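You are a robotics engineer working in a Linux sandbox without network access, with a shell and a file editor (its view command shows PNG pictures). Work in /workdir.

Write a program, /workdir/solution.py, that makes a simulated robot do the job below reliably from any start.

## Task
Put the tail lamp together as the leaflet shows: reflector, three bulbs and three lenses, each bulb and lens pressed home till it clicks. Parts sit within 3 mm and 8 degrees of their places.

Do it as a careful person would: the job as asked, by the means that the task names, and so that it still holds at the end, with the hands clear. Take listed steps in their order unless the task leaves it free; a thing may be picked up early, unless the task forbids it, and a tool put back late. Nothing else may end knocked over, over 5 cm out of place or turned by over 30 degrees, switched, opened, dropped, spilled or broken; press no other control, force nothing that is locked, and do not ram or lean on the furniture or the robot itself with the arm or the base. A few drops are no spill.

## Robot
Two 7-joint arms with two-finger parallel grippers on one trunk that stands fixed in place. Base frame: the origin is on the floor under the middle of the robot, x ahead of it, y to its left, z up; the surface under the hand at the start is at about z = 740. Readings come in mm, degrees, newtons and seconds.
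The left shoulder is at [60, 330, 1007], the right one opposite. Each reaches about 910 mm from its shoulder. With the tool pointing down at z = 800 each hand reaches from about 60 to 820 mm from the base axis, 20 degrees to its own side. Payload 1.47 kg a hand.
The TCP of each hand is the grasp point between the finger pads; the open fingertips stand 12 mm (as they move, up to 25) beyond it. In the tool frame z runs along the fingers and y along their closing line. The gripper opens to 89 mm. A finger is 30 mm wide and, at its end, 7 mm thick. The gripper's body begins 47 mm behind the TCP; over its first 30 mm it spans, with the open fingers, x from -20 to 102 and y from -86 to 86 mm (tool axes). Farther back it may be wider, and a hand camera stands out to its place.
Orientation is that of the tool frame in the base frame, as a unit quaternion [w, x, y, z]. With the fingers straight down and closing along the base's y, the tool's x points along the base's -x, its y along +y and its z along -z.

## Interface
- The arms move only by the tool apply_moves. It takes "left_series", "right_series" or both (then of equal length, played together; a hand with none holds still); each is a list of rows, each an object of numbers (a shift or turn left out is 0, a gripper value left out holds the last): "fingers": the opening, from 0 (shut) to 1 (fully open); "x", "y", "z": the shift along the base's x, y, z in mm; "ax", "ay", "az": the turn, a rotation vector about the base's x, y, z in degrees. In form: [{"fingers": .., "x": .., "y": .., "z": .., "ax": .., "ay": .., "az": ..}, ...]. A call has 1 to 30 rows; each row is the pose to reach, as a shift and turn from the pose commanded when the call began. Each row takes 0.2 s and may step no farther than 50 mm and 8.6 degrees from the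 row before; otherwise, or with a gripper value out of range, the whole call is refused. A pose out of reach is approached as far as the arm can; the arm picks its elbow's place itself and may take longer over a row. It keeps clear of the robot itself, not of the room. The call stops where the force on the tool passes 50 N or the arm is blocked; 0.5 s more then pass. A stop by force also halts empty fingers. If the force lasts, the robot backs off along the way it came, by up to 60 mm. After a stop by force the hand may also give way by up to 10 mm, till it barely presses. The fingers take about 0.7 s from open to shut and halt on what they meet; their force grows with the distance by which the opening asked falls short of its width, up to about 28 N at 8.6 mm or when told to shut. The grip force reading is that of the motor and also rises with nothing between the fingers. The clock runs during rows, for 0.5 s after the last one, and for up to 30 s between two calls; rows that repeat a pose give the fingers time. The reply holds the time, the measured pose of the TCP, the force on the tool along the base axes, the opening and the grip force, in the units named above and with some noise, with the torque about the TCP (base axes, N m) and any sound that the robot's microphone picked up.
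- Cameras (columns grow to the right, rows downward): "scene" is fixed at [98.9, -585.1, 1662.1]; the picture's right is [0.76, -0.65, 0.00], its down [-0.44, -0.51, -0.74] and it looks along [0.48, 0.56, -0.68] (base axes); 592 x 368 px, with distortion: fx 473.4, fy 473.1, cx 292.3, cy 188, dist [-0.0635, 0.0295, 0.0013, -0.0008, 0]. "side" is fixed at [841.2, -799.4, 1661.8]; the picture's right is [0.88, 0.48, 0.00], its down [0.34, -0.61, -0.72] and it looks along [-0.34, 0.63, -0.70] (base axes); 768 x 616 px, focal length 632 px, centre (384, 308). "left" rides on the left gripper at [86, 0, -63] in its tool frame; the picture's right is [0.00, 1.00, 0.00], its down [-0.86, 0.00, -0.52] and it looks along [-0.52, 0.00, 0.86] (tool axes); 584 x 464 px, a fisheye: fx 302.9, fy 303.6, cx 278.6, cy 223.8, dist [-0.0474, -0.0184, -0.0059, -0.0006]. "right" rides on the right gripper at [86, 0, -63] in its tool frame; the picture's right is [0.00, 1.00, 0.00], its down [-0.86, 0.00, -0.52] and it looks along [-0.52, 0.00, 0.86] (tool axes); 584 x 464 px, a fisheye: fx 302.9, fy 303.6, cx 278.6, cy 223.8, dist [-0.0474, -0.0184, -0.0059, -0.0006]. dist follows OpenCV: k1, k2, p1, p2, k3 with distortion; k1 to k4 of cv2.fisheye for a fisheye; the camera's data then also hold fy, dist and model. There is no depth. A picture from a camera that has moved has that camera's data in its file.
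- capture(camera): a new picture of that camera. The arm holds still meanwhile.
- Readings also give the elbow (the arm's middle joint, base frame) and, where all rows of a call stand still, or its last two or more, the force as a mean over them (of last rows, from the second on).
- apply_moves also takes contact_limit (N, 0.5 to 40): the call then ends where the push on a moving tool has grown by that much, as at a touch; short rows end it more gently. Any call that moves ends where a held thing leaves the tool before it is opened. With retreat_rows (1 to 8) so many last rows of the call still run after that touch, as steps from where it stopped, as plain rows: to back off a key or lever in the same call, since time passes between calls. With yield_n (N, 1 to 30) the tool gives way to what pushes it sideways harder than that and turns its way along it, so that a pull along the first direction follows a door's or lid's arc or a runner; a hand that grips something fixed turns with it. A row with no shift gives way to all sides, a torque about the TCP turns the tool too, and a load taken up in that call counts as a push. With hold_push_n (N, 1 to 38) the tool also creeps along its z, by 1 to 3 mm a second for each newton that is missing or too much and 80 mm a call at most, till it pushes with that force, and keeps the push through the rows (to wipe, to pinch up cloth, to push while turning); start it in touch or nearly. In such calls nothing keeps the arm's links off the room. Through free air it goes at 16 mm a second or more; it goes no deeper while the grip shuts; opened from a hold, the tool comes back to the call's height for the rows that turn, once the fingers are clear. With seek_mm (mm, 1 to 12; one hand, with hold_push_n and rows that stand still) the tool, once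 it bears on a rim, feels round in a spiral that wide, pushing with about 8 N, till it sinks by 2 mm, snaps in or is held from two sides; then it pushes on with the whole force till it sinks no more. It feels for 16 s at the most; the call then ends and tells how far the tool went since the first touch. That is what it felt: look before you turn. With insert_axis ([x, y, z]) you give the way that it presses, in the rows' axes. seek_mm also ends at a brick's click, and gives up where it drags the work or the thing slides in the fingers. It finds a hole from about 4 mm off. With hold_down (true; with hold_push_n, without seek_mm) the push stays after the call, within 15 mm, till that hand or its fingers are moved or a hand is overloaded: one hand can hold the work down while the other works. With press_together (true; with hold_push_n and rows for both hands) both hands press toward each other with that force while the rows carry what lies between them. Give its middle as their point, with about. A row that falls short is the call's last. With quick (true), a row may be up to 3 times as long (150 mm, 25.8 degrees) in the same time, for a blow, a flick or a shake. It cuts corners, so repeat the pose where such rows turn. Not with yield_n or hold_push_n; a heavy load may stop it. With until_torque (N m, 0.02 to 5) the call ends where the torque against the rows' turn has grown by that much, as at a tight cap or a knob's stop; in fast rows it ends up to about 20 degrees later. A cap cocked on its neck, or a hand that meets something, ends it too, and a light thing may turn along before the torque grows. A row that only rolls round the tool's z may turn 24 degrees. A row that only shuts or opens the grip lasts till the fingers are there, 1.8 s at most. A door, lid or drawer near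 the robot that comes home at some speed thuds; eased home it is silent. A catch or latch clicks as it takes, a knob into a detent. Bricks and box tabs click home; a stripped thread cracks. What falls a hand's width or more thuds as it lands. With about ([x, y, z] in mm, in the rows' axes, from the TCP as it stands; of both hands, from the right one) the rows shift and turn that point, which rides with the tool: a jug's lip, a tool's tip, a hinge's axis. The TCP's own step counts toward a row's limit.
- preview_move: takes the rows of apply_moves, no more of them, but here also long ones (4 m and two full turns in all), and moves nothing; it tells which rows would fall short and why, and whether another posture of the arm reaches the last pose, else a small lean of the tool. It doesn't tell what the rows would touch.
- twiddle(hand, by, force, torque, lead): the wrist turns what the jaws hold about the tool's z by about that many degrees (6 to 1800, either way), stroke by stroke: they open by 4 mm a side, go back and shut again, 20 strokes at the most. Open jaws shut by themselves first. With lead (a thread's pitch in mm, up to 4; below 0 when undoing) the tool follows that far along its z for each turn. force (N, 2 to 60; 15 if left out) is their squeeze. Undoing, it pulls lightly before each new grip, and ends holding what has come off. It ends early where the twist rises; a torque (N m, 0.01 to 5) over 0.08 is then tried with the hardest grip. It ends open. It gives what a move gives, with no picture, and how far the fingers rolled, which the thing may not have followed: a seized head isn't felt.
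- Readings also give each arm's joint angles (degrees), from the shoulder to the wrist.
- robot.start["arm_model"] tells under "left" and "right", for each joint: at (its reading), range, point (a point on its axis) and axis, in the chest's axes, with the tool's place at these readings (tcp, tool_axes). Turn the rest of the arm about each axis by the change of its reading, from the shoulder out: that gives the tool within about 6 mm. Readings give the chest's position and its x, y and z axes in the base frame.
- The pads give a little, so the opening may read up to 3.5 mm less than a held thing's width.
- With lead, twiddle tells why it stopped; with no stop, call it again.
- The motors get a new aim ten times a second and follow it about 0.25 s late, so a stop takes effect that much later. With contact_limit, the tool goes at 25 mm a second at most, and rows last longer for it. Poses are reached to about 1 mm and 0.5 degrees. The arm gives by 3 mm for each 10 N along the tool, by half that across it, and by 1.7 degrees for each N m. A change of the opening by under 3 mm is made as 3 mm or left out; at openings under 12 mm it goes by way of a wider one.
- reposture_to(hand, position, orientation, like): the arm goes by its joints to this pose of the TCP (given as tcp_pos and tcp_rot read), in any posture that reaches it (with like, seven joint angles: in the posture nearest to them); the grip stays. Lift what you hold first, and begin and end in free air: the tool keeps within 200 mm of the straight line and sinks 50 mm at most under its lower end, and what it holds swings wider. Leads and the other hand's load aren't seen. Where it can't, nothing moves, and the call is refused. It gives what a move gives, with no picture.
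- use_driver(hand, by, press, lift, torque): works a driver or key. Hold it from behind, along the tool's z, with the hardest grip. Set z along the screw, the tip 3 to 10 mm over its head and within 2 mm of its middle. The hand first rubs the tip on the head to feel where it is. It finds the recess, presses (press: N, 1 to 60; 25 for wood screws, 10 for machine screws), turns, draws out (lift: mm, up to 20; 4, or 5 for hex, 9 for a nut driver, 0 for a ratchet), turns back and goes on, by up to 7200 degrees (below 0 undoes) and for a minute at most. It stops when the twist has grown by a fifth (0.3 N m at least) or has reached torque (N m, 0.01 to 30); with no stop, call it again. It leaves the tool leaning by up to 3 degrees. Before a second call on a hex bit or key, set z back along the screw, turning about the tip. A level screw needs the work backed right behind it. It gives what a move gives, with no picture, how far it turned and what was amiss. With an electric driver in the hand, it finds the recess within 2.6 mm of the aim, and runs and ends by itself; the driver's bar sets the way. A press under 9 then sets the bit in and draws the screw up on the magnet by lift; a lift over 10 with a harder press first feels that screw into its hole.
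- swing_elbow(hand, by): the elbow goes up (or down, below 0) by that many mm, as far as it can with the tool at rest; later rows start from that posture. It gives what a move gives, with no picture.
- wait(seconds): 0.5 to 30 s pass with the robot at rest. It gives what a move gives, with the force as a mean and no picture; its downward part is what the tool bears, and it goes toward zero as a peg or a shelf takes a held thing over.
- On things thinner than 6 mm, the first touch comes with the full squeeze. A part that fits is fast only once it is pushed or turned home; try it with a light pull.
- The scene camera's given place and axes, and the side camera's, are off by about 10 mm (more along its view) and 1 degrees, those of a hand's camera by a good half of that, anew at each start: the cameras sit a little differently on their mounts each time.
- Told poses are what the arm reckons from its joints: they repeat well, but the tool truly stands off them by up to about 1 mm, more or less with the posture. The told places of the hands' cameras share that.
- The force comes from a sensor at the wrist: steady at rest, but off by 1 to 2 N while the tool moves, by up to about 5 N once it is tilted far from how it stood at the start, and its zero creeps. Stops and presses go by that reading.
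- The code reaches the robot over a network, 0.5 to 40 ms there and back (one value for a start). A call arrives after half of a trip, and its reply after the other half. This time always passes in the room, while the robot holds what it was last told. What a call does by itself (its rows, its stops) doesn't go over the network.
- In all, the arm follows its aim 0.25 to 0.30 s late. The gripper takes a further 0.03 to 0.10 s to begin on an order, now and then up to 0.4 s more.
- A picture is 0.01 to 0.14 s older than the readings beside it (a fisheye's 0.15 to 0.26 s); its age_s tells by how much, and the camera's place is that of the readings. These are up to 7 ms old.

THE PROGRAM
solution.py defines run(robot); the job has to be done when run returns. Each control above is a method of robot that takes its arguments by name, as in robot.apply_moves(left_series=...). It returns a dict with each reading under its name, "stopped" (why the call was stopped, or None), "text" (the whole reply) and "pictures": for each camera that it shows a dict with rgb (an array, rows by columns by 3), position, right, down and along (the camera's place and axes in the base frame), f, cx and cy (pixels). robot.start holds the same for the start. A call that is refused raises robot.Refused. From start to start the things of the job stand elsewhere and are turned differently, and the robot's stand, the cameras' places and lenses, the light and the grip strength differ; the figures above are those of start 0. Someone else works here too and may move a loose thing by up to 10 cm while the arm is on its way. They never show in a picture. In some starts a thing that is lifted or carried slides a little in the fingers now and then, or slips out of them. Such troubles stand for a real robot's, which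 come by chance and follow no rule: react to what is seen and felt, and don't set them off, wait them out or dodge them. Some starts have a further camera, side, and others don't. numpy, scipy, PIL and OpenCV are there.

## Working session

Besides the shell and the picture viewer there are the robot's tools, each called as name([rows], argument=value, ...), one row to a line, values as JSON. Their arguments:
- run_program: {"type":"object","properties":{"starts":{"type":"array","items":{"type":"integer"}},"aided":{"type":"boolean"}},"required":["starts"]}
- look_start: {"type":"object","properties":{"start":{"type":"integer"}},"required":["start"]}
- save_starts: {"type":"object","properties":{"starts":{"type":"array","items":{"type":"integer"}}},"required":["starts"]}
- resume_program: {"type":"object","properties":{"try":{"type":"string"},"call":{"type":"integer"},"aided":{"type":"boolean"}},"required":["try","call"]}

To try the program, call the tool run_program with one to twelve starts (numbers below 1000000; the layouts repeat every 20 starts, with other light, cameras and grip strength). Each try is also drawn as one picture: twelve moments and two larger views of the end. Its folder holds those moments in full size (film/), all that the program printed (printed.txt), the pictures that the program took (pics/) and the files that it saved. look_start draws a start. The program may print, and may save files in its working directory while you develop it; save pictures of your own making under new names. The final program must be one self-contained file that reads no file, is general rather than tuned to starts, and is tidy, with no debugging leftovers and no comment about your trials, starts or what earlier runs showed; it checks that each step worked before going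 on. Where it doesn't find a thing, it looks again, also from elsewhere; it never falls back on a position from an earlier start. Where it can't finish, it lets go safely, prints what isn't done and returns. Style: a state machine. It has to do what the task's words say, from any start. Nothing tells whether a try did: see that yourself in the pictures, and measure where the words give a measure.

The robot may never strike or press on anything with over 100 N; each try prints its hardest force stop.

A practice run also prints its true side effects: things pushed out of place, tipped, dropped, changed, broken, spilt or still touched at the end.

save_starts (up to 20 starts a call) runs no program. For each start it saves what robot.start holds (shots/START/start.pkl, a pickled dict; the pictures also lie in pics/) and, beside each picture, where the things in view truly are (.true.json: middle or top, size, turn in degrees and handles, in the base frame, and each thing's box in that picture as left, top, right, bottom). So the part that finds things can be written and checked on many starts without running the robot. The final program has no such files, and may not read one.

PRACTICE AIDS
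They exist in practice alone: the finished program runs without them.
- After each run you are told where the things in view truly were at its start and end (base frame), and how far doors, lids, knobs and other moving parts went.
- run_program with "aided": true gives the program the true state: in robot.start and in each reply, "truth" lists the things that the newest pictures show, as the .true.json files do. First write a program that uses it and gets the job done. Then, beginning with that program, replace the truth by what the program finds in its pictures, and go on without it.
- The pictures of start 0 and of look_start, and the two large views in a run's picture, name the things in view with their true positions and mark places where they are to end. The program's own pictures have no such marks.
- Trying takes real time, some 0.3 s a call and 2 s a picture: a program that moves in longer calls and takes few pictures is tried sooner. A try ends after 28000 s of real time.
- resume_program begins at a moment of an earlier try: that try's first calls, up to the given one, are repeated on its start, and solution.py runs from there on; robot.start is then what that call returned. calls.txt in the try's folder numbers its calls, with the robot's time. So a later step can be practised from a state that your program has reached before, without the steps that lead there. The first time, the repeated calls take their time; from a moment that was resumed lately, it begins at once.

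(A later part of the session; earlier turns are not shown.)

```bash
cd /workdir && sed -n 195,312p runs/038_start153/calls.txt | awk '{printf "%s %s %s | ", $1,$2,$4} END{print ""}'; cat src/h_job.py
```

```text
195 270.7 apply_moves | 196 271.7 wait | 197 271.7 capture | 198 273.9 apply_moves | 199 274.9 wait | 200 274.9 capture | 201 275.9 apply_moves | 202 277.8 apply_moves | 203 279.1 reposture_to | 204 280.3 apply_moves | 205 281.2 apply_moves | 206 282.2 wait | 207 282.3 capture | 208 283.3 apply_moves | 209 284.7 apply_moves | 210 287.2 apply_moves | 211 288.4 apply_moves | 212 289.5 apply_moves | 213 290.7 apply_moves | 214 291.9 apply_moves | 215 293.0 apply_moves | 216 294.0 apply_moves | 217 295.5 apply_moves | 218 296.7 apply_moves | 219 297.7 wait | 220 297.7 capture | 221 299.0 reposture_to | 222 300.1 wait | 223 300.1 capture | 224 301.1 apply_moves | 225 302.2 apply_moves | 226 303.2 apply_moves | 227 304.2 wait | 228 304.2 capture | 229 307.0 apply_moves | 230 308.0 wait | 231 308.0 capture | 232 309.6 apply_moves | 233 311.6 apply_moves | 234 313.7 reposture_to | 235 315.7 apply_moves | 236 316.6 apply_moves | 237 317.6 wait | 238 317.7 capture | 239 318.8 apply_moves | 240 322.1 apply_moves | 241 323.8 apply_moves | 242 324.9 apply_moves | 243 326.1 apply_moves | 244 327.0 apply_moves | 245 328.0 apply_moves | 246 328.9 apply_moves | 247 330.0 apply_moves | 248 331.2 apply_moves | 249 332.4 apply_moves | 250 333.5 apply_moves | 251 334.5 apply_moves | 252 335.4 apply_moves | 253 336.4 apply_moves | 254 337.5 apply_moves | 255 338.7 apply_moves | 256 339.9 apply_moves | 257 341.0 apply_moves | 258 342.0 apply_moves | 259 342.9 apply_moves | 260 343.9 apply_moves | 261 345.7 apply_moves | 262 346.9 apply_moves | 263 347.8 apply_moves | 264 348.8 apply_moves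 | 265 349.7 apply_moves | 266 350.9 apply_moves | 267 352.0 apply_moves | 268 353.2 apply_moves | 269 354.3 apply_moves | 270 355.3 apply_moves | 271 356.2 apply_moves | 272 357.2 apply_moves | 273 359.0 apply_moves | 274 360.1 apply_moves | 275 361.1 apply_moves | 276 362.0 apply_moves | 277 363.0 apply_moves | 278 364.1 apply_moves | 279 365.2 apply_moves | 280 366.4 apply_moves | 281 367.6 apply_moves | 282 368.7 apply_moves | 283 369.7 apply_moves | 284 370.6 apply_moves | 285 371.6 apply_moves | 286 372.8 apply_moves | 287 373.8 apply_moves | 288 375.0 apply_moves | 289 376.1 apply_moves | 290 377.3 apply_moves | 291 378.5 apply_moves | 292 379.4 apply_moves | 293 380.4 apply_moves | 294 381.3 apply_moves | 295 382.3 apply_moves | 296 383.5 apply_moves | 297 384.6 apply_moves | 298 385.6 apply_moves | 299 386.5 apply_moves | 300 387.5 apply_moves | 301 388.9 apply_moves | 302 390.1 apply_moves | 303 391.0 apply_moves | 304 392.0 apply_moves | 305 393.2 apply_moves | 306 394.4 apply_moves | 307 396.2 reposture_to | 308 398.0 apply_moves | 309 398.9 apply_moves | 310 399.9 apply_moves | 311 401.6 apply_moves | 312 402.9 apply_moves | 
# ---------------------------------------------------------------- the job

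STEPS = ((REFLECTOR, 0), (STOP_BULB, 0), (INDICATOR_BULB, 100), (INDICATOR_BULB, -100),
         (TAIL_LENS, 0), (INDICATOR_LENS, 100), (INDICATOR_LENS, -100))
# Where a part is tried, across and along the lamp from its place, and how far a bulb is turned either way there.
SEARCH = ((-0.3, 0, 8), (-1.5, 0, 0), (1, 0, 0), (-0.3, 0, 20), (-0.3, 1.5, 0), (-0.3, -1.5, 0),
          (-1.5, 0, 20), (1, 0, 20), (-2.8, 0, 0), (2.3, 0, 0))
SURVEY_SHIFTS = ((0, 0, 0), (0, 0, 0), (70, -90, 50), (-80, 90, -50), (80, 70, -25), (-70, -70, 25))
MOST_SETBACKS = 30


class Assembly:
    """The state machine: each state is a method that returns the next state.

    find_lamp, calibrate_hands and survey learn where things are. Each part then goes through choose,
    inspect (bulbs only), decide, approach, reach, grip, carry, seat, press, release and check. A part that
    can't go straight to the lamp, or a thing in its way, is taken to a free spot first, with set_down
    instead of seat and press. One that hasn't clicked goes through tamp. Any trouble leads to recover.
    """

    def __init__(self, robot):
        self.robot = robot
        self.hands = [Hand(robot, side) for side in ("left", "right")]
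        self.workers = []
        self.hand = self.bench = self.fixtures = None
        self.steps = list(STEPS)
        self.parts, self.fitted, self.views = [], [], []
        self.step = self.part = self.transfer = None
        self.zero = np.zeros(3)
        self.setbacks = 0

    def run(self):
        state = self.find_lamp
        while state is not None:
            state = self.advance(state)
        for kind, _ in self.steps:
            print(f"Not done: the {kind.name} isn't fitted.")

    def advance(self, state):
        try:
            return state()
        except (Trouble, self.robot.Refused) as trouble:
            print(f"{state.__name__}: {trouble}")
            self.setbacks += 1
            if self.setbacks <= MOST_SETBACKS + 2:
                return self.recover
            return None if state == self.let_go else self.let_go

    # ---- what is known

    def lamp(self):
        return lamp_blocks(self.bench) + [part.block() for part in self.fitted]

    def surroundings(self, *without):
        """The leaflet and the loose things; till they are known, all the room that they may take."""
        if self.fixtures is None:
            sheet = Slope(from_bench(self.bench, np.array([[120, 0, 0]]))[0], self.bench[3], 600)
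            return [sheet, Block(self.bench[:3], self.bench[2] + SOCKET_TOP - 1, (600, 600))]
        return self.fixtures + [part.block() for part in self.parts if part not in without]

    def obstacles(self, *without):
        return self.lamp() + self.surroundings(*without)

    def gap(self):
        """How far the held part still is above its goal."""
        return self.hand.held().foot[2] - self.transfer.goal.foot[2]

    # ---- plans

    def way_to(self, part, goals, *without):
        """The best transfer of a part to one of these goals, given in the bench's frame, or None."""
        grips = upright_grips if not part.lying else lifting_grips if goals[0].lying else righting_grips
        ways = [best_transfer(hand, part, grips(part), [goal.on(hand.bench) for goal in goals],
                              self.lamp(), self.surroundings(part, *without)) for hand in self.workers]
        return max(ways, key=merit_of)

    def way_home(self, part, step, keyed, *without):
        kind, y = step
        home = Part(kind, np.array([0, y, kind.home]), frame(90))
        way = self.way_to(part, home.all_round(180 if keyed else 15), *without)
        return way and replace(way, step=step)

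    def way_by_table(self, part, lying, step, *without):
        """A transfer to a free spot, standing or lying, from which the part can go on toward a step's place."""
        kind, best = part.kind, None
        period = 24 if lying else 6 if kind.keyed else 1
        for spot in free_spots(self.bench, part, self.obstacles(part), 8 if lying else 6):
            standing = Part(kind, spot, frame(0)).all_round(30)
            goals = part.moved_to(spot).all_round(15) if lying else standing
            if merit_of(best) > 12 or not self.way_to(part, goals, *without):
                continue
            onward = [merit_of(self.way_home(goal.on(self.bench), step, kind.keyed, part)) for goal in goals[:period]]
            if lying and max(onward) < -50:
                onward = [merit_of(self.way_to(goal.on(self.bench), standing[::3], part)) - 55 for goal in goals]
            way = self.way_to(part, [goal for k, goal in enumerate(goals) if onward[k % period] > max(onward) - 3], *without)
            best = max(best, way and replace(way, merit=min(way.merit, max(*onward, -50))), key=merit_of)
        return best

    def way_on(self, part, *without):
        """The next transfer of the chosen part: home if that can be done, or else by way of the table.

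        A fallen bulb may be laid down more handily first. It is stood on the table only as a last resort.
        """
        way = self.way_home(part, self.step, part.kind.keyed, *without)
        if part.lying and merit_of(way) < 8:
            detour = self.way_by_table(part, True, self.step, *without)
            way = detour if merit_of(detour) > merit_of(way) + 5 else way
        if not way or part.lying and way.merit < -25:
            way = self.way_by_table(part, False, self.step, *without) or way
        return way

    def way_to_make_room(self):
        """A transfer of the nearest loose thing without which the chosen part can be taken."""
        loose = [part for part in self.parts if part is not self.part and part.kind is not HOLDER]
        for other in sorted(loose, key=lambda part: part.block().distance(self.part.middle)):
            step = next(step for step in self.steps if step[0] is other.kind)
            way = self.way_on(self.part, other) and self.way_by_table(other, other.lying, step)
            if way:
                return way
        return None

    def way_back(self):
        """A transfer of the held part, in its present grip, to a free spot or else to where it came from."""
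        transfer, part = self.transfer, self.transfer.part
        spots = [from_bench(self.bench, spot[None])[0] for spot in free_spots(self.bench, part, self.obstacles(), 3)]
        goals = [goal for spot in spots for goal in part.moved_to(spot).all_round(90)]
        grips = [Grips(transfer.pick[None], transfer.width, np.zeros(1))]
        way = goals and best_transfer(transfer.hand, part, grips, goals, self.lamp(), self.surroundings())
        return way or replace(transfer, goal=part, place=transfer.pick, step=None)

    # ---- moves that several states share

    def begin(self, transfer):
        """Set out on a transfer or, where there is none, on one that makes room for it."""
        self.transfer = transfer or self.way_to_make_room()
        if not self.transfer:
            raise Trouble(f"no hand can bring the {self.part.kind.name} to its place")
        NOTE('plan', self.transfer.part.kind.name, self.transfer.hand.side, self.transfer.pick, self.transfer.place, self.transfer.opening, self.transfer.merit, self.transfer.step is not None)
        self.setbacks += self.transfer.step is None
        return self.approach

    def park(self, hand):
        if not hand.parked:
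            hand.travel(hand.resting_place(self.bench), self.obstacles())
            hand.parked = True

    def use(self, hand):
        for other in self.hands:
            if other is not hand:
                self.hand = other
                self.park(other)
        self.hand = hand

    def nearest_hand(self, point):
        return min(self.workers, key=lambda hand: np.linalg.norm(point - hand.shoulder))

    def look_round(self, target, spots, wishes):
        """Pictures of some spots, each from as near as may be to a wished bearing, elevation, distance, yaw and pitch."""
        hand, obstacles, views = self.hand, self.obstacles(), []
        for wish in wishes[::1 if hand.posture(hand.pose)[2] < 180 else -1]:
            poses, sights = hand.viewpoints(target, spots, obstacles, (45, 55, 65, 75, 85), (wish[2], wish[2] + 40), 30)
            off = np.c_[sights, poses[:, 4]] - wish
            off[:, 0] = wrap(off[:, 0] - bearing(target - hand.shoulder))
            if len(poses):
                hand.travel(poses[np.argmin(off ** 2 @ [0.3, 1, 0.2, 0.3, 1] + 100 * hand.dislike(poses))], obstacles)
                views.append(hand.view())
        return views

    def sight(self, part):
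        """A new picture and a part fitted to it, if it shows well; neither it nor a lens near it may have been moved."""
        view, others = self.hand.view(), self.obstacles(part)
        for lens in self.parts:
            if lens.kind in (TAIL_LENS, INDICATOR_LENS) and is_missing(view, lens, self.obstacles(lens)):
                raise Trouble(f"the {lens.kind.name} is no longer where it was")
        guess = part.resting_at(self.hand.bench[2])
        if shown(view, outline(view, guess, 32)[0], others).mean() < 0.25:
            NOTE('hidden', part.kind.name)
            return view, guess
        seen, share = fit_outline([view], guess, others, guess.table_motions() / 10, shaded=True)
        NOTE('sight', part.kind.name, seen.foot - part.foot, wrap(seen.yaw - part.yaw), share)
        if share < 0.3:
            raise Trouble(f"the {part.kind.name} is no longer where it was")
        return view, guess if part.lying and share < 0.6 else seen

    def aim_grasp(self):
        """Let the grasp follow what a new picture shows."""
        transfer, part = self.transfer, self.transfer.part
        _, seen = self.sight(part)
        transfer.pick = regrasp(transfer.pick, part, seen)
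        part.foot, part.axes = seen.foot, seen.axes

    def touch_down(self, offset, rim):
        """Lower the held part, beside its goal by an offset, onto a rim so high above it; returns whether it touched."""
        hand = self.hand
        place = hand.pose_for(self.transfer.goal.shifted(np.r_[frame(self.bench[3]) @ [*offset, 0], 0, 0, 0]))
        hand.move(place + [0, 0, max(self.gap(), rim + 2.5), 0, 0])
        self.zero = hand.force
        touched = self.gap() > rim + 8 and hand.sink(self.gap() - rim - 4, 3, 4) or hand.sink(self.gap() + 3, 2.5, 1.5)
        NOTE('touch', offset, self.gap(), hand.held().foot - self.transfer.goal.foot)
        return touched

    def lean(self, force):
        """Push down step by step, giving way sideways, up to a force or a click; returns whether either came."""
        hand = self.hand
        inward = -level(bearing(hand.position - hand.shoulder))
        for _ in range(20):
            felt = hand.force - self.zero
            if hand.clicks or felt[2] > force - 1:
                return True
            depth = np.clip(0.7 * (force - felt[2]), 1, 2.5)
            hand.nudge(0.25 * felt * [1, 1, 0] + depth * (0.2 * inward * (felt[2] > 1) - UP))
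        return False

    # ---- the states: learning where things are

    def find_lamp(self):
        """Tilt the hand cameras toward the table till one of them shows the lamp's base."""
        wrists = [np.r_[hand.position[:2], min(hand.position[2], TABLE_Z + 240), hand.pose[3]] for hand in self.hands]
        for turn, pitch in ((0, 15), (50, 15), (-50, 15), (0, 30), (180, -10)):
            for hand, (*place, yaw) in zip(self.hands, wrists):
                place = place + 247 * np.sin(np.radians(pitch)) * level(yaw + turn)
                goals = hand.unwound(np.array([[*place, yaw + turn + more, pitch] for more in (0, 15, -15, 30, -30)]))
                try:
                    hand.swing_to(goals[np.argmax(hand.ease(goals) > 0)])
                except self.robot.Refused:
                    continue
                bench, likeness = spot_lamp(hand.view())
                if likeness > 0.7:
                    self.bench = bench
                    return self.calibrate_hands
        print("The lamp's base isn't found.")
        return None

    def calibrate_hands(self):
        """Each hand within reach looks at the base from all round, to learn where it is and how the camera sits."""
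        wishes = [(24, 55, 250, 0, 20), (60, 55, 220, 24, 0), (130, 75, 220, -24, -10), (180, 85, 220, 0, -30),
                  (230, 75, 220, 24, -10), (300, 55, 220, -24, 0)]
        for hand, other in zip(self.hands, self.hands[::-1]):
            hand.bounds = work_bounds(self.bench) + [Block(other.resting_place(self.bench), 2000, radius=60)]
        distance = lambda hand: np.linalg.norm(self.bench[:2] - hand.shoulder[:2])
        workers = sorted((hand for hand in self.hands if distance(hand) < 860), key=distance)[::-1]
        for hand in workers:
            if hand.bench is not None:
                continue
            self.use(hand)
            sockets = from_bench(self.bench, grid([0], SOCKET_Y, [SOCKET_TOP]))
            views = self.look_round(sockets[1], sockets, wishes)
            bench, share = calibrate(views, self.bench, hand.mount)
            NOTE('calibrated', bench, hand.mount, share)
            if share < 0.5:
                hand.mount[:] = 0
                raise Trouble(f"the {hand.side} camera's pictures don't fit the lamp's base")
            self.bench = hand.bench = bench
            for view in views:
                view.bench = bench
            self.views += views
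        self.workers = workers
        return self.survey if workers else None

    def survey(self):
        """Look over the table round the lamp, each time from other places, and find what is there."""
        *shift, turn = SURVEY_SHIFTS[self.setbacks % len(SURVEY_SHIFTS)]
        wishes = [(280 + turn, 65, 260, 0, 0), (180 + turn, 85, 280, 0, -20), (40 + turn, 65, 260, 0, 10)]
        views, self.views = self.views, []
        for y in (250, -250) if views else (250, 0, -250):
            target = from_bench(self.bench, np.array([[shift[0] - 10, shift[1] + y, 0]]))[0]
            self.use(self.nearest_hand(target))
            views += self.look_round(target, target + grid([-70, 70], [-70, 70], [SOCKET_TOP + 40 * (y == 0)]), wishes)
        self.fixtures, self.parts = self.fixtures or find_leaflet(views, self.bench), []
        for kind in (TAIL_LENS, INDICATOR_LENS, HOLDER, REFLECTOR, STOP_BULB, INDICATOR_BULB):
            count = sum(step[0] is kind for step in self.steps) + (kind is HOLDER)
            if count:
                self.parts += find_parts(views, self.bench, kind, count, self.obstacles())
        NOTE('survey', *[(p.kind.name, p.middle.round(), round(p.yaw), p.lying) for p in self.parts])
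        return self.choose

    # ---- the states: one part after another

    def choose(self):
        """Pick the next part, and for one of a pair the place that leaves the other within reach too."""
        if not self.steps or self.setbacks > MOST_SETBACKS:
            return self.finish
        kind = self.steps[0][0]
        parts = [part for part in self.parts if part.kind is kind]
        steps = [step for step in self.steps if step[0] is kind]
        if not parts:
            raise Trouble(f"the {kind.name} isn't found")
        pairings = [[(merit_of(self.way_home(part, step, kind.boxy or part.lying)), part, step)
                     for part, step in zip(parts, order)] for order in itertools.permutations(steps)]
        pairing = max(pairings, key=lambda pairs: sum(pair[0] for pair in pairs))
        _, self.part, self.step = max(pairing, key=lambda pair: pair[0])
        return self.inspect if kind.blade else self.decide

    def inspect(self):
        """Look at a bulb from low down on several sides, to see how its blade is turned or how it lies."""
        bulb = self.part
        hand, others = self.nearest_hand(bulb.foot), self.obstacles(bulb)
        self.use(hand)
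        if bulb.lying:
            target, elevations = bulb.middle, (27, 34, 44, 54, 64, 74)
            spots = bulb.place(np.outer([0.5, 0, 1], bulb.kind.height * UP)) + bulb.kind.radius / 2 * UP
            spots = spots[distance_to(others, spots) > [-np.inf, 5, 5]]
        else:
            target, elevations = bulb.foot + 4 * UP, (14, 20, 27, 34)
            spots = ring(bulb.foot + 1.5 * UP, bulb.kind.blade / 2 + 2, 4)[0]
        poses, sights = hand.viewpoints(target, spots, others, elevations, (110, 140, 175, 220), 10)
        costs = np.abs(np.c_[sights[:, 1:], poses[:, 4]]) @ [0.1, 0.02, 0.01, 0.01] + hand.dislike(poses)
        costs[bulb.block().distance(from_tool(poses, hand_shape(FULL_OPENING))).min(1) < 15] = np.inf
        chosen = []
        while len(chosen) < 4 and np.isfinite(costs).any():
            chosen.append(costs.argmin())
            apart = sights[:, 0] - sights[chosen[-1], 0]
            costs += 3 * np.exp(-(wrap(apart, 180) / 30) ** 2)
            costs[np.abs(wrap(apart)) < 20] = np.inf
        views = []
        for pose in sorted(poses[chosen], key=lambda pose: abs(pose[3] - hand.pose[3])):
            hand.travel(pose, self.obstacles())
            views.append(self.sight(bulb)[0])
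        if not views:
            return self.begin(self.way_by_table(bulb, bulb.lying, self.step))
        seen = (fit_fallen if bulb.lying else fit_standing)(views, bulb.resting_at(hand.bench[2]), others)
        NOTE('inspected', seen.middle, seen.yaw, TRUE_YAW(seen))
        bulb.foot, bulb.axes = seen.foot, seen.axes
        return self.decide

    def decide(self):
        """Settle what is moved next, by which hand and where to."""
        return self.begin(self.way_on(self.part))

    def approach(self):
        """Come above the part and see that it is still there."""
        hand = self.transfer.hand
        self.use(hand)
        hand.travel(hand.raised(self.transfer.pick, 80)[-1], self.obstacles())
        self.aim_grasp()
        return self.reach

    def reach(self):
        """Lower the open fingers round the part and centre them on it."""
        hand, transfer = self.hand, self.transfer
        hand.open_to(transfer.opening)
        above = transfer.part.block().top + 8 - from_tool(transfer.pick, hand_shape(hand.opening))[:, 2].min()
        hand.follow(hand.raised(transfer.pick, 80)[-2:1:-1])
        hand.move(transfer.pick + [0, 0, above, 0, 0])
        self.aim_grasp()
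        hand.follow(line(hand.aim, transfer.pick, 4), contact_limit=3)
        if hand.stopped:
            if hand.position[2] > transfer.pick[2] + 3:
                raise Trouble(f"the fingers met something at the {transfer.part.kind.name}")
            hand.nudge(UP)
        self.aim_grasp()
        miss = (transfer.pick[:3] - hand.position) * [1, 1, 0]
        if abs(miss @ hand.axes[:, 1]) > 0.7:
            hand.nudge(0.7 * miss)
        return self.grip

    def grip(self):
        """Shut the fingers and check by their opening that they hold the part."""
        hand, transfer, part = self.hand, self.transfer, self.transfer.part
        hand.open_to(0)
        if not part.kind.width - 3 < hand.opening < transfer.width + 3:
            hand.open_to(transfer.opening)
            raise Trouble(f"the fingers didn't close on the {part.kind.name}")
        hand.hold(part.turned(wrap(hand.pose[3] - part.yaw, 180) * part.kind.boxy))
        hand.load.foot[1] -= hand.load.middle[1]
        hand.clicks = 0
        self.parts.remove(part)
        return self.carry

    def carry(self):
        """Bring the part above its goal, clear of what it has to pass over."""
        hand, goal = self.hand, self.transfer.goal
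        top = max(block.top for block in self.lamp() if block.distance(goal.foot - 40 * UP) < 0)
        lift = max(top + 14 - goal.foot[2], 22)
        hand.travel(hand.raised(self.transfer.place, lift)[-1], self.obstacles())
        hand.move(hand.raised(hand.pose_for(goal), lift)[-1])
        return self.seat if self.transfer.step else self.set_down

    def set_down(self):
        """Lower the part till the table bears it; a bulb that is to stand is let go unloaded, between close fingers."""
        hand, goal = self.hand, self.transfer.goal
        if not self.touch_down((0, 0), 0) and not hand.sink(50, 2.5, 1.5):
            raise Trouble(f"the {goal.kind.name} doesn't come to rest on the table")
        hand.relax()
        if self.gap() > 8:
            hand.hold(hand.held().resting_at(hand.bench[2]))
            raise Trouble(f"the {goal.kind.name} meets something above the table")
        if goal.kind.blade and not goal.lying:
            hand.nudge(1.2 * UP)
            hand.open_to(goal.kind.width + 0.4)
        return self.release

    def seat(self):
        """See whether the part has slid, and lower it into its guide; where it catches, feel round for the way in.

        A bulb that touches early hangs lower than was thought, and is looked at again.
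        """
        hand, kind = self.hand, self.transfer.part.kind
        if kind.push:
            NOTE_before = hand.load.foot.copy()
            hand.hold(fit_slide(hand.view(), hand.held()))
            NOTE('slide', hand.load.foot - NOTE_before)
        depth = rim = kind.entry - kind.home
        inside = lambda: hand.clicks or self.gap() < rim - min(0.5 * depth, 3.3)
        for *offset, sweep in SEARCH:
            self.touch_down(offset, rim)
            if kind.blade and self.gap() > depth + 2:
                hand.hold(hand.held().shifted(np.r_[(depth - self.gap()) * UP, 0, 0, 0]))
                hand.rise(10)
                return self.seat
            if not inside():
                self.lean(5)
                NOTE('leaned', self.gap())
            rim = max(rim, self.gap())
            sweep = max(sweep, 8 * (self.gap() < rim - 0.6)) if kind.blade else 0
            for twist in [2] * (sweep // 2) + [-2] * sweep:
                if not inside():
                    hand.nudge(np.zeros(3), twist)
                    NOTE('twist', twist, self.gap())
            if inside():
                return self.press
            hand.relax()
            hand.rise(rim + 2.5 - self.gap())
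        raise Trouble(f"the {kind.name} doesn't go in")

    def press(self):
        """Push the part home till it clicks; the reflector only has to lie on its seat."""
        hand, kind = self.hand, self.transfer.part.kind
        withstood = self.lean(kind.push or 4)
        NOTE('pressed', kind.name, hand.clicks, hand.force - self.zero, self.gap(), hand.held().foot - self.transfer.goal.foot)
        hand.relax()
        if not hand.clicks and (self.gap() > 2.5 or kind.push and withstood):
            raise Trouble(f"the {kind.name} doesn't go home")
        return self.release

    def release(self):
        """Let go and draw the fingers up and away."""
        hand, transfer = self.hand, self.transfer
        hand.load = None
        hand.open_to(transfer.opening)
        hand.rise(70)
        return self.tamp if transfer.step and transfer.part.kind.push and not hand.clicks else self.check

    def tamp(self):
        """Press a part that hasn't clicked on its top, with the shut fingers."""
        hand, goal = self.hand, self.transfer.goal
        yaw, pitch = hand.aim[3:4], hand.aim[4:5]
        top = pad_poses(goal.foot + goal.kind.height * UP, yaw, pitch, np.clip(pitch, -12, 12), 0)[0]
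        hand.open_to(0)
        hand.move(top + [0, 0, 12, 0, 0])
        self.zero = hand.force
        hand.sink(16, 2.5, 1.5)
        self.lean(goal.kind.push + 4)
        gap = hand.position[2] - top[2]
        NOTE('tamped', hand.clicks, gap, hand.force - self.zero)
        hand.relax()
        hand.rise(50)
        if not hand.clicks and gap > 0.6:
            print(f"Not done: the {goal.kind.name} is in its place but doesn't click.")
            return self.finish
        return self.check

    def check(self):
        """See that the part has stayed where it was put, if need be from a second place."""
        hand, goal, step = self.hand, self.transfer.goal, self.transfer.step
        hand.open_to(FULL_OPENING)
        ground = lamp_blocks(self.bench)[:2]
        seen, mark = confirm([hand.view()], goal, ground)
        if mark < 0.4:
            seen, mark = confirm(self.look_round(goal.middle, goal.surface()[::16], [(40, 65, 220, 0, 10)]), goal, ground)
        NOTE('check', seen.foot - goal.foot, mark)
        if mark < 0.4 and not hand.clicks:
            raise Trouble(f"the {goal.kind.name} hasn't stayed where it was put")
        if step:
            print(f"The {goal.kind.name} {'has clicked home' if hand.clicks else 'lies on its seat'}.")
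            self.fitted.append(goal)
            self.steps.remove(step)
            self.setbacks = 0
        else:
            self.parts.append(seen)
        return self.choose

    # ---- the states: troubles and the end

    def recover(self):
        """Get the hand clear; then put down what it holds, or else look at the table anew."""
        hand = self.hand
        if hand is None:
            return self.find_lamp
        hand.mishaps.append(hand.wish)
        hand.rise(max(self.bench[2] + 130 - hand.position[2], 10))
        if hand.load is not None:
            self.transfer = self.way_back()
            return self.carry
        hand.open_to(FULL_OPENING)
        if not self.steps or self.setbacks > MOST_SETBACKS:
            return self.finish
        return self.survey if self.workers else self.calibrate_hands

    def let_go(self):
        """The last resort: lower what is held onto whatever is under it, and leave it there."""
        hand = self.hand
        if hand is not None and hand.load is not None:
            hand.sink(hand.held().foot[2] - self.bench[2] + 5, 2.5, 4)
            hand.load = None
            hand.open_to(self.transfer.opening)
            hand.rise(70)
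        return None

    def finish(self):
        """Draw the hands back from the work."""
        for self.hand in self.workers:
            self.park(self.hand)
        return None


def run(robot):
    Assembly(robot).run()
```

```bash
cd /workdir && wc -l src/*; cat dev/build.sh; cat dev/overlay.py
```

```text
  176 src/a_geometry.py
  131 src/b_view.py
  134 src/c_lamp.py
  304 src/d_parts.py
   73 src/e_blade.py
  238 src/f_hand.py
  138 src/g_plan.py
  518 src/h_job.py
 1712 total
#!/bin/bash
# build.sh [overlay files...]   (with none: the clean final file)
cd /workdir
python3 - "$@" <<'P'
import glob,sys
parts=[open(f).read().strip('\n') for f in sorted(glob.glob('src/*.py'))]
s='\n\n\n'.join(parts)+'\n'
if not sys.argv[1:]: s=''.join(l for l in s.splitlines(True) if not l.lstrip().startswith('NOTE'))
for f in sys.argv[1:]: s+=open(f).read()
compile(s,'solution.py','exec')
open('solution.py','w').write(s); print(len(s.split('\n')),'lines')
P


# ======== development overlay ========
import pickle, sys, time
np.set_printoptions(suppress=True, linewidth=200, precision=2)
RECORD = []
_view = Hand.view
def _rec_view(self):
    v = _view(self)
    f = sys._getframe(1); names = []
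    while f and len(names) < 4: names.append(f.f_code.co_name); f = f.f_back
    RECORD.append(dict(side=self.side, picture={k: x for k, x in self.picture.items() if k != 'rgb'}, png=cv2.imencode('.png', v.rgb)[1],
                       position=v.position, axes=v.axes, opening=v.opening, mount=self.mount, tag='/'.join(names), pose=self.pose.copy(),
                       truth=self.robot.truth, load=None if self.load is None else (self.load.kind.name, self.load.foot.copy(), self.load.axes.copy())))
    v.number = len(RECORD) - 1
    return v
Hand.view = _rec_view
class Proxy:
    def __init__(s, r): s.r = r; s.start = r.start; s.Refused = r.Refused; s.truth = r.start.get('truth'); s.n = s.n0 = 0; s.t0 = time.time(); s.log = open('log.txt', 'w')
    def __getattr__(s, name):
        def call(**kw):
            if s.n - s.n0 > 1500 or time.time() - s.t0 > 3000: raise SystemError('development cap')
            rep = getattr(s.r, name)(**kw); s.n += 1
            if name == 'capture':
                s.truth = rep.get('truth'); print(s.n, 'capture', len(RECORD), file=s.log); return rep
            side = s.side = kw.get('hand') or ('left' if 'left_series' in kw else 'right' if 'right_series' in kw else getattr(s, '__dict__').get('side', 'left'))
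            f = sys._getframe(1); names = []
            while f and len(names) < 5: names.append(f.f_code.co_name); f = f.f_back
            extra = [l for l in rep['text'].split('\n') if not l.startswith(('left', 'right', 'chest', 'clock')) and 'changed by as much' not in l]
            g = lambda k: np.array(rep[side + '_' + k])
            print(s.n, rep['clock'], '/'.join(n for n in names if n not in ('send', 'run', 'follow', '_rec_view', '<module>', 'advance', '_adv')), side[0], g('tcp_pos'), 'F', g('force'), 'M', g('moment'), 'w', g('width'), 'j', g('joint angles').round().astype(int), extra or '', file=s.log, flush=True)
            return rep
        return call
def NOTE(*a):
    print('   #', *[np.round(x, 2) if isinstance(x, (float, np.ndarray)) else x for x in a], file=PROXY.log, flush=True)
def TRUE_YAW(part):
    T = [t for v in RECORD for t in v['truth'] or [] if 'bulb' in t['name'] and np.linalg.norm(part.foot[:2] - t['centre'][:2]) < 6]
    return wrap(part.yaw - T[-1]['yaw'], 180) if T else None
def NOTE_FOUND(found): pass
import io, os
G = globals()
class P(pickle.Pickler):
    def persistent_id(s, o):
        if isinstance(o, Proxy): return 'PROXY'
        if isinstance(o, np.ndarray) and o.ndim == 3 and o.dtype == np.uint8: return 'BLANK'
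        if isinstance(o, (type, Kind)):
            for k, v in G.items():
                if v is o: return k
class U(pickle.Unpickler):
    def persistent_load(s, k): return G[k]
BLANK = np.zeros((464, 584, 3), np.uint8)
STATES = {}
_advance = Assembly.advance
def _adv(self, state):
    if self.fixtures is not None:
        b = io.BytesIO(); P(b).dump(self); STATES.setdefault(PROXY.n, (state.__name__, b.getvalue()))
    print('>>', state.__name__, PROXY.n, file=PROXY.log)
    setbacks = self.setbacks
    return _advance(self, state)
Assembly.advance = _adv
def run(robot):
    global PROXY
    PROXY = p = Proxy(robot); t = time.time(); job = None
    try:
        if robot.start['clock'] > 0:
            name, call = open('/workdir/dev/resume.txt').read().split()[:2]
            old = pickle.load(open(f'/workdir/runs/{name}/record.pkl', 'rb')); state, data = old['states'][int(call)]
            p.start = {**old['start'], **robot.start, 'arm_model': old['start']['arm_model']}; p.n = int(call); p.n0 = p.n
            job = U(io.BytesIO(data)).load(); state = getattr(job, state)
            state = G.get('ON_RESUME', lambda job, state: state)(job, state)
            while state is not None: state = job.advance(state)
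        else:
            job = Assembly(p); job.run()
    finally:
        pickle.dump(dict(views=RECORD, benches={h.side: h.bench for h in job.hands}, states=STATES,
                         start={k: v for k, v in p.start.items() if k != 'pictures'}), open('record.pkl', 'wb'))
        print('calls', p.n, 'views', len(RECORD), 'real', round(time.time() - t))
```

```bash
cd /workdir && python3 -c "
from PIL import Image
ims=[Image.open(f'runs/038_start153/pics/{n}_left.png') for n in (262,265,273,357,369,376)]
W,H=ims[0].size
o=Image.new('RGB',(3*W,2*H))
for i,m in enumerate(ims): o.paste(m,((i%3)*W,(i//3)*H))
o.save('/tmp/s153.png')"
```

```text
(no output)
```

View /tmp/s153.png

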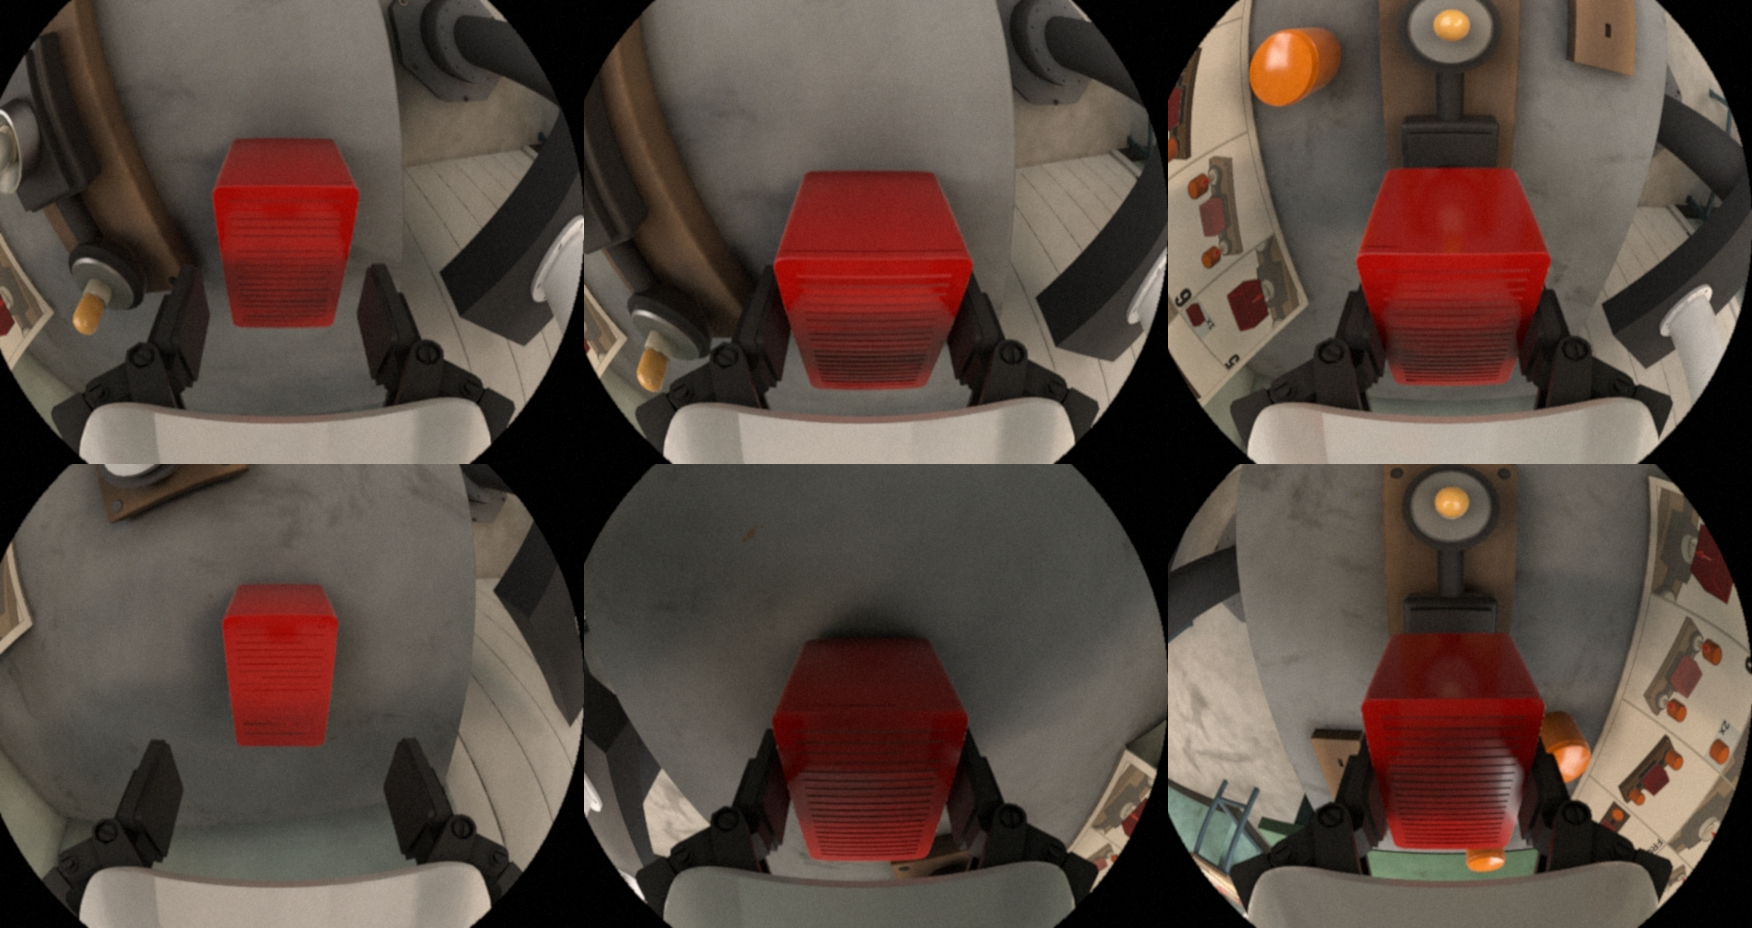

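```bash
cd /workdir && dev/build.sh dev/overlay.py && cat dev/brief.sh
```

```text
1800 lines
#!/bin/bash
# brief.sh RUN: condensed log
awk '/^>>/{ if($2=="recover"||$2=="inspect"||$2=="carry"||$2=="set_down") printf "\n[%s %s]",$2,$3; next} /^ *# (plan|DROPPED|inspected|check|touch|pressed|fallen|tamped)/{s=$0; sub(/^ *# /,"",s); gsub(/  +/," ",s); gsub(/\[ /,"[",s); gsub(/ \]/,"]",s); printf " | %s",s}' /workdir/runs/$1/log.txt | cut -c1-${2:-420}; echo
```

run_program(starts=[153], aided=true)

```text
start 153: the program ran to its end; ended at 512 s after 404 calls; force stops 0; side effects: none; picture: runs/039_start153/film.png
truly, at the start (base frame, mm): reflector bowl middle [410.0, 648.0, 748.0], turned 112.0 degrees; stop lamp bulb middle [562.0, 527.0, 758.0], turned -38.0 degrees; tail lamp lens middle [374.0, 450.0, 765.0], turned 121.0 degrees; indicator bulb middle [450.0, 358.0, 755.0], turned -89.0 degrees; indicator bulb middle [656.0, 167.0, 755.0], turned -135.0 degrees; indicator lens middle [655.0, 459.0, 765.0], turned -42.0 degrees; indicator lens middle [751.0, 293.0, 765.0], turned 27.0 degrees; bulb holder middle [569.0, 258.0, 748.0], turned -45.0 degrees; lamp leaflet middle [734.0, 596.0, 873.0], turned -47.0 degrees
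truly, at the end (base frame, mm): reflector bowl middle [523.0, 453.0, 794.0], turned 112.0 degrees; stop lamp bulb middle [523.0, 453.0, 806.0], turned -44.0 degrees; tail lamp lens middle [523.0, 453.0, 805.0], turned 135.0 degrees; indicator bulb middle [453.0, 523.0, 803.0], turned -45.0 degrees; indicator bulb middle [594.0, 382.0, 803.0], turned -47.0 degrees; indicator lens middle [453.0, 523.0, 805.0], turned -48.0 degrees; indicator lens middle [594.0, 382.0, 805.0], turned 27.0 degrees; bulb holder middle [569.0, 258.0, 748.0], turned -45.0 degrees; lamp leaflet middle [734.0, 596.0, 873.0], turned -47.0 degrees
The reflector lies on its seat.
The stop bulb has clicked home.
The indicator bulb has clicked home.
The indicator bulb has clicked home.
The tail lens has clicked home.
The indicator lens has clicked home.
The indicator lens has clicked home.
calls 404 views 61 real 513
```

```bash
cd /workdir && awk '/plan tail lens/{p=1} p{print} /pressed tail lens/{if(p) exit}' runs/039_start153/log.txt | cut -c1-230
```

```text
   # plan tail lens left [373.67 449.61 780.91 121.3    5.  ] [523.23 452.52 820.91 135.2    5.  ] 66.0 26.02 True
>> approach 302
303 388.5 go_to/swing_to/travel/approach l [373.9 449.4 860.7] F [ 0.3 -0.1  0.8] M [0.01 0.04 0.01] w 88.3 j [-18 -16   0 152  -7  45 -72] 
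304 389.5 view/sight/aim_grasp/approach l [374.  449.6 861.3] F [ 0.3 -0.3  0.8] M [0.04 0.04 0.01] w 88.3 j [-18 -16   0 152  -7  45 -72] 
305 capture 46
   # sight tail lens [0.41 0.4  0.  ] -0.16 1.0
>> reach 305
306 390.5 open_to/reach l [374.  449.6 861.3] F [ 0.1 -0.3  0.6] M [0.04 0.01 0.  ] w 66.4 j [-18 -16   0 152  -7  45 -72] 
307 391.7 reach l [374.1 449.9 820.8] F [ 0.1 -0.2  0.4] M [0.03 0.01 0.  ] w 66.4 j [-19  -9   0 154  -8  36 -71] 
308 392.7 move/reach l [374.2 450.2 818.6] F [-0.1 -0.4  0.6] M [ 0.05 -0.02 -0.01] w 66.4 j [-19  -9   0 154  -8  36 -71] 
309 393.7 view/sight/aim_grasp/reach l [374.2 450.2 818.6] F [-0.2 -0.4  0.8] M [ 0.05 -0.03 -0.01] w 66.4 j [-19  -9   0 154  -8  36 -71] 
310 capture 47
   # sight tail lens [-0.26  0.38  0.  ] 0.18 0.98
311 396.5 reach l [373.3 450.4 781.2] F [-0.1 -0.2  0.6] M [ 0.02 -0.01  0.01] w 66.4 j [-19  -2   0 155 -11  28 -69] 
312 397.5 view/sight/aim_grasp/reach l [373.5 450.4 781.4] F [-0.2 -0.2  0.5] M [ 0.02 -0.02  0.01] w 66.4 j [-19  -2   0 155 -11  28 -69] 
313 capture 48
   # sight tail lens [-0.    0.29  0.  ] 0.1 0.88
>> grip 313
314 399.1 open_to/grip l [373.5 450.3 781.4] F [ 0.  -0.2  0.5] M [0.04 0.   0.01] w 54.0 j [-19  -2   0 155 -11  28 -69] 
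>> carry 314
315 401.1 travel/carry l [373.6 450.4 901.8] F [ 0.2 -0.3  0.1] M [ 0.04  0.03 -0.01] w 54.0 j [-17 -20  -1 148  -7  53 -73] 
316 402.6 go_to/swing_to/travel/carry l [523.6 452.7 901.1] F [-0.1 -0.2  0.3] M [ 0.03 -0.03  0.  ] w 54.0 j [-15   8   2 118  -6  57 -55] 
317 403.8 travel/carry l [523.6 452.4 879.1] F [-0.1 -0.3  0.3] M [ 0.04 -0.02  0.  ] w 54.0 j [-15  10   2 120  -6  53 -54] 
318 404.8 move/carry l [523.7 452.5 879.7] F [ 0.  -0.3  0.1] M [ 0.04 -0.01  0.  ] w 54.0 j [-15  10   2 120  -6  53 -54] 
>> seat 318
319 405.8 view/seat l [523.7 452.5 879.7] F [ 0.  -0.2  0.1] M [0.02 0.   0.  ] w 54.0 j [-15  10   2 120  -6  53 -54] 
320 capture 49
   # slide [ 0. -0. -0.]
321 406.9 move/touch_down/seat l [523.7 452.5 879.7] F [ 0.1 -0.3  0. ] M [0.04 0.01 0.  ] w 54.0 j [-15  10   2 120  -6  53 -54] 
322 410.3 sink/touch_down/seat l [523.4 452.1 829.6] F [ 0.  -0.1  0.2] M [0.01 0.   0.  ] w 54.0 j [-15  15   2 122  -7  46 -53] 
323 412.0 sink/touch_down/seat l [523.3 452.5 825.5] F [-0.8  0.2 -0.2] M [ 0.05  0.02 -0.01] w 54.0 j [-15  15   2 123  -7  45 -53] 
   # touch [-0.3, 0] 4.1 [-0.06  0.13  4.1 ]
324 413.1 nudge/lean/seat l [523.6 452.4 823.4] F [-0.4 -0.2  0.1] M [ 0.04 -0.01 -0.02] w 54.0 j [-15  15   2 123  -7  45 -53] 
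325 414.3 nudge/lean/seat l [523.4 452.4 822.5] F [-1.5 -0.5  3.9] M [ 0.03  0.05 -0.04] w 54.0 j [-15  15   2 123  -7  45 -53] 
326 415.4 nudge/lean/seat l [523.3 452.4 822.5] F [-1.  -0.2  5.9] M [ 0.06  0.07 -0.03] w 54.0 j [-15  15   2 123  -7  45 -53] 
   # leaned 1.1
>> press 326
327 416.6 nudge/lean/press l [523.3 452.4 822.4] F [-0.9  0.2  8.4] M [ 0.04  0.12 -0.05] w 54.0 j [-15  15   2 123  -7  44 -53] 
328 417.8 nudge/lean/press l [523.3 452.4 822.4] F [-1.8 -1.1 12.4] M [-0.03  0.18 -0.04] w 54.0 j [-15  15   2 123  -7  44 -53] 
329 418.9 nudge/lean/press l [523.3 452.4 822.3] F [-2.8 -0.9 17. ] M [-0.06  0.24 -0.07] w 54.0 j [-15  15   2 123  -7  44 -53] 
330 420.1 nudge/lean/press l [522.9 452.3 822.1] F [-1.4 -0.2 19.8] M [ 0.    0.09 -0.06] w 54.0 j [-15  15   2 124  -7  44 -53] 
331 421.2 nudge/lean/press l [523.  452.5 821.1] F [-2.3 -0.2 23.2] M [-0.07  0.44 -0.06] w 54.0 j [-15  15   2 123  -7  44 -53] ['heard: snap']
   # pressed tail lens 1 [-2.4  0.1 23.2] -0.3 [-0.18  0.14 -0.3 ]
```

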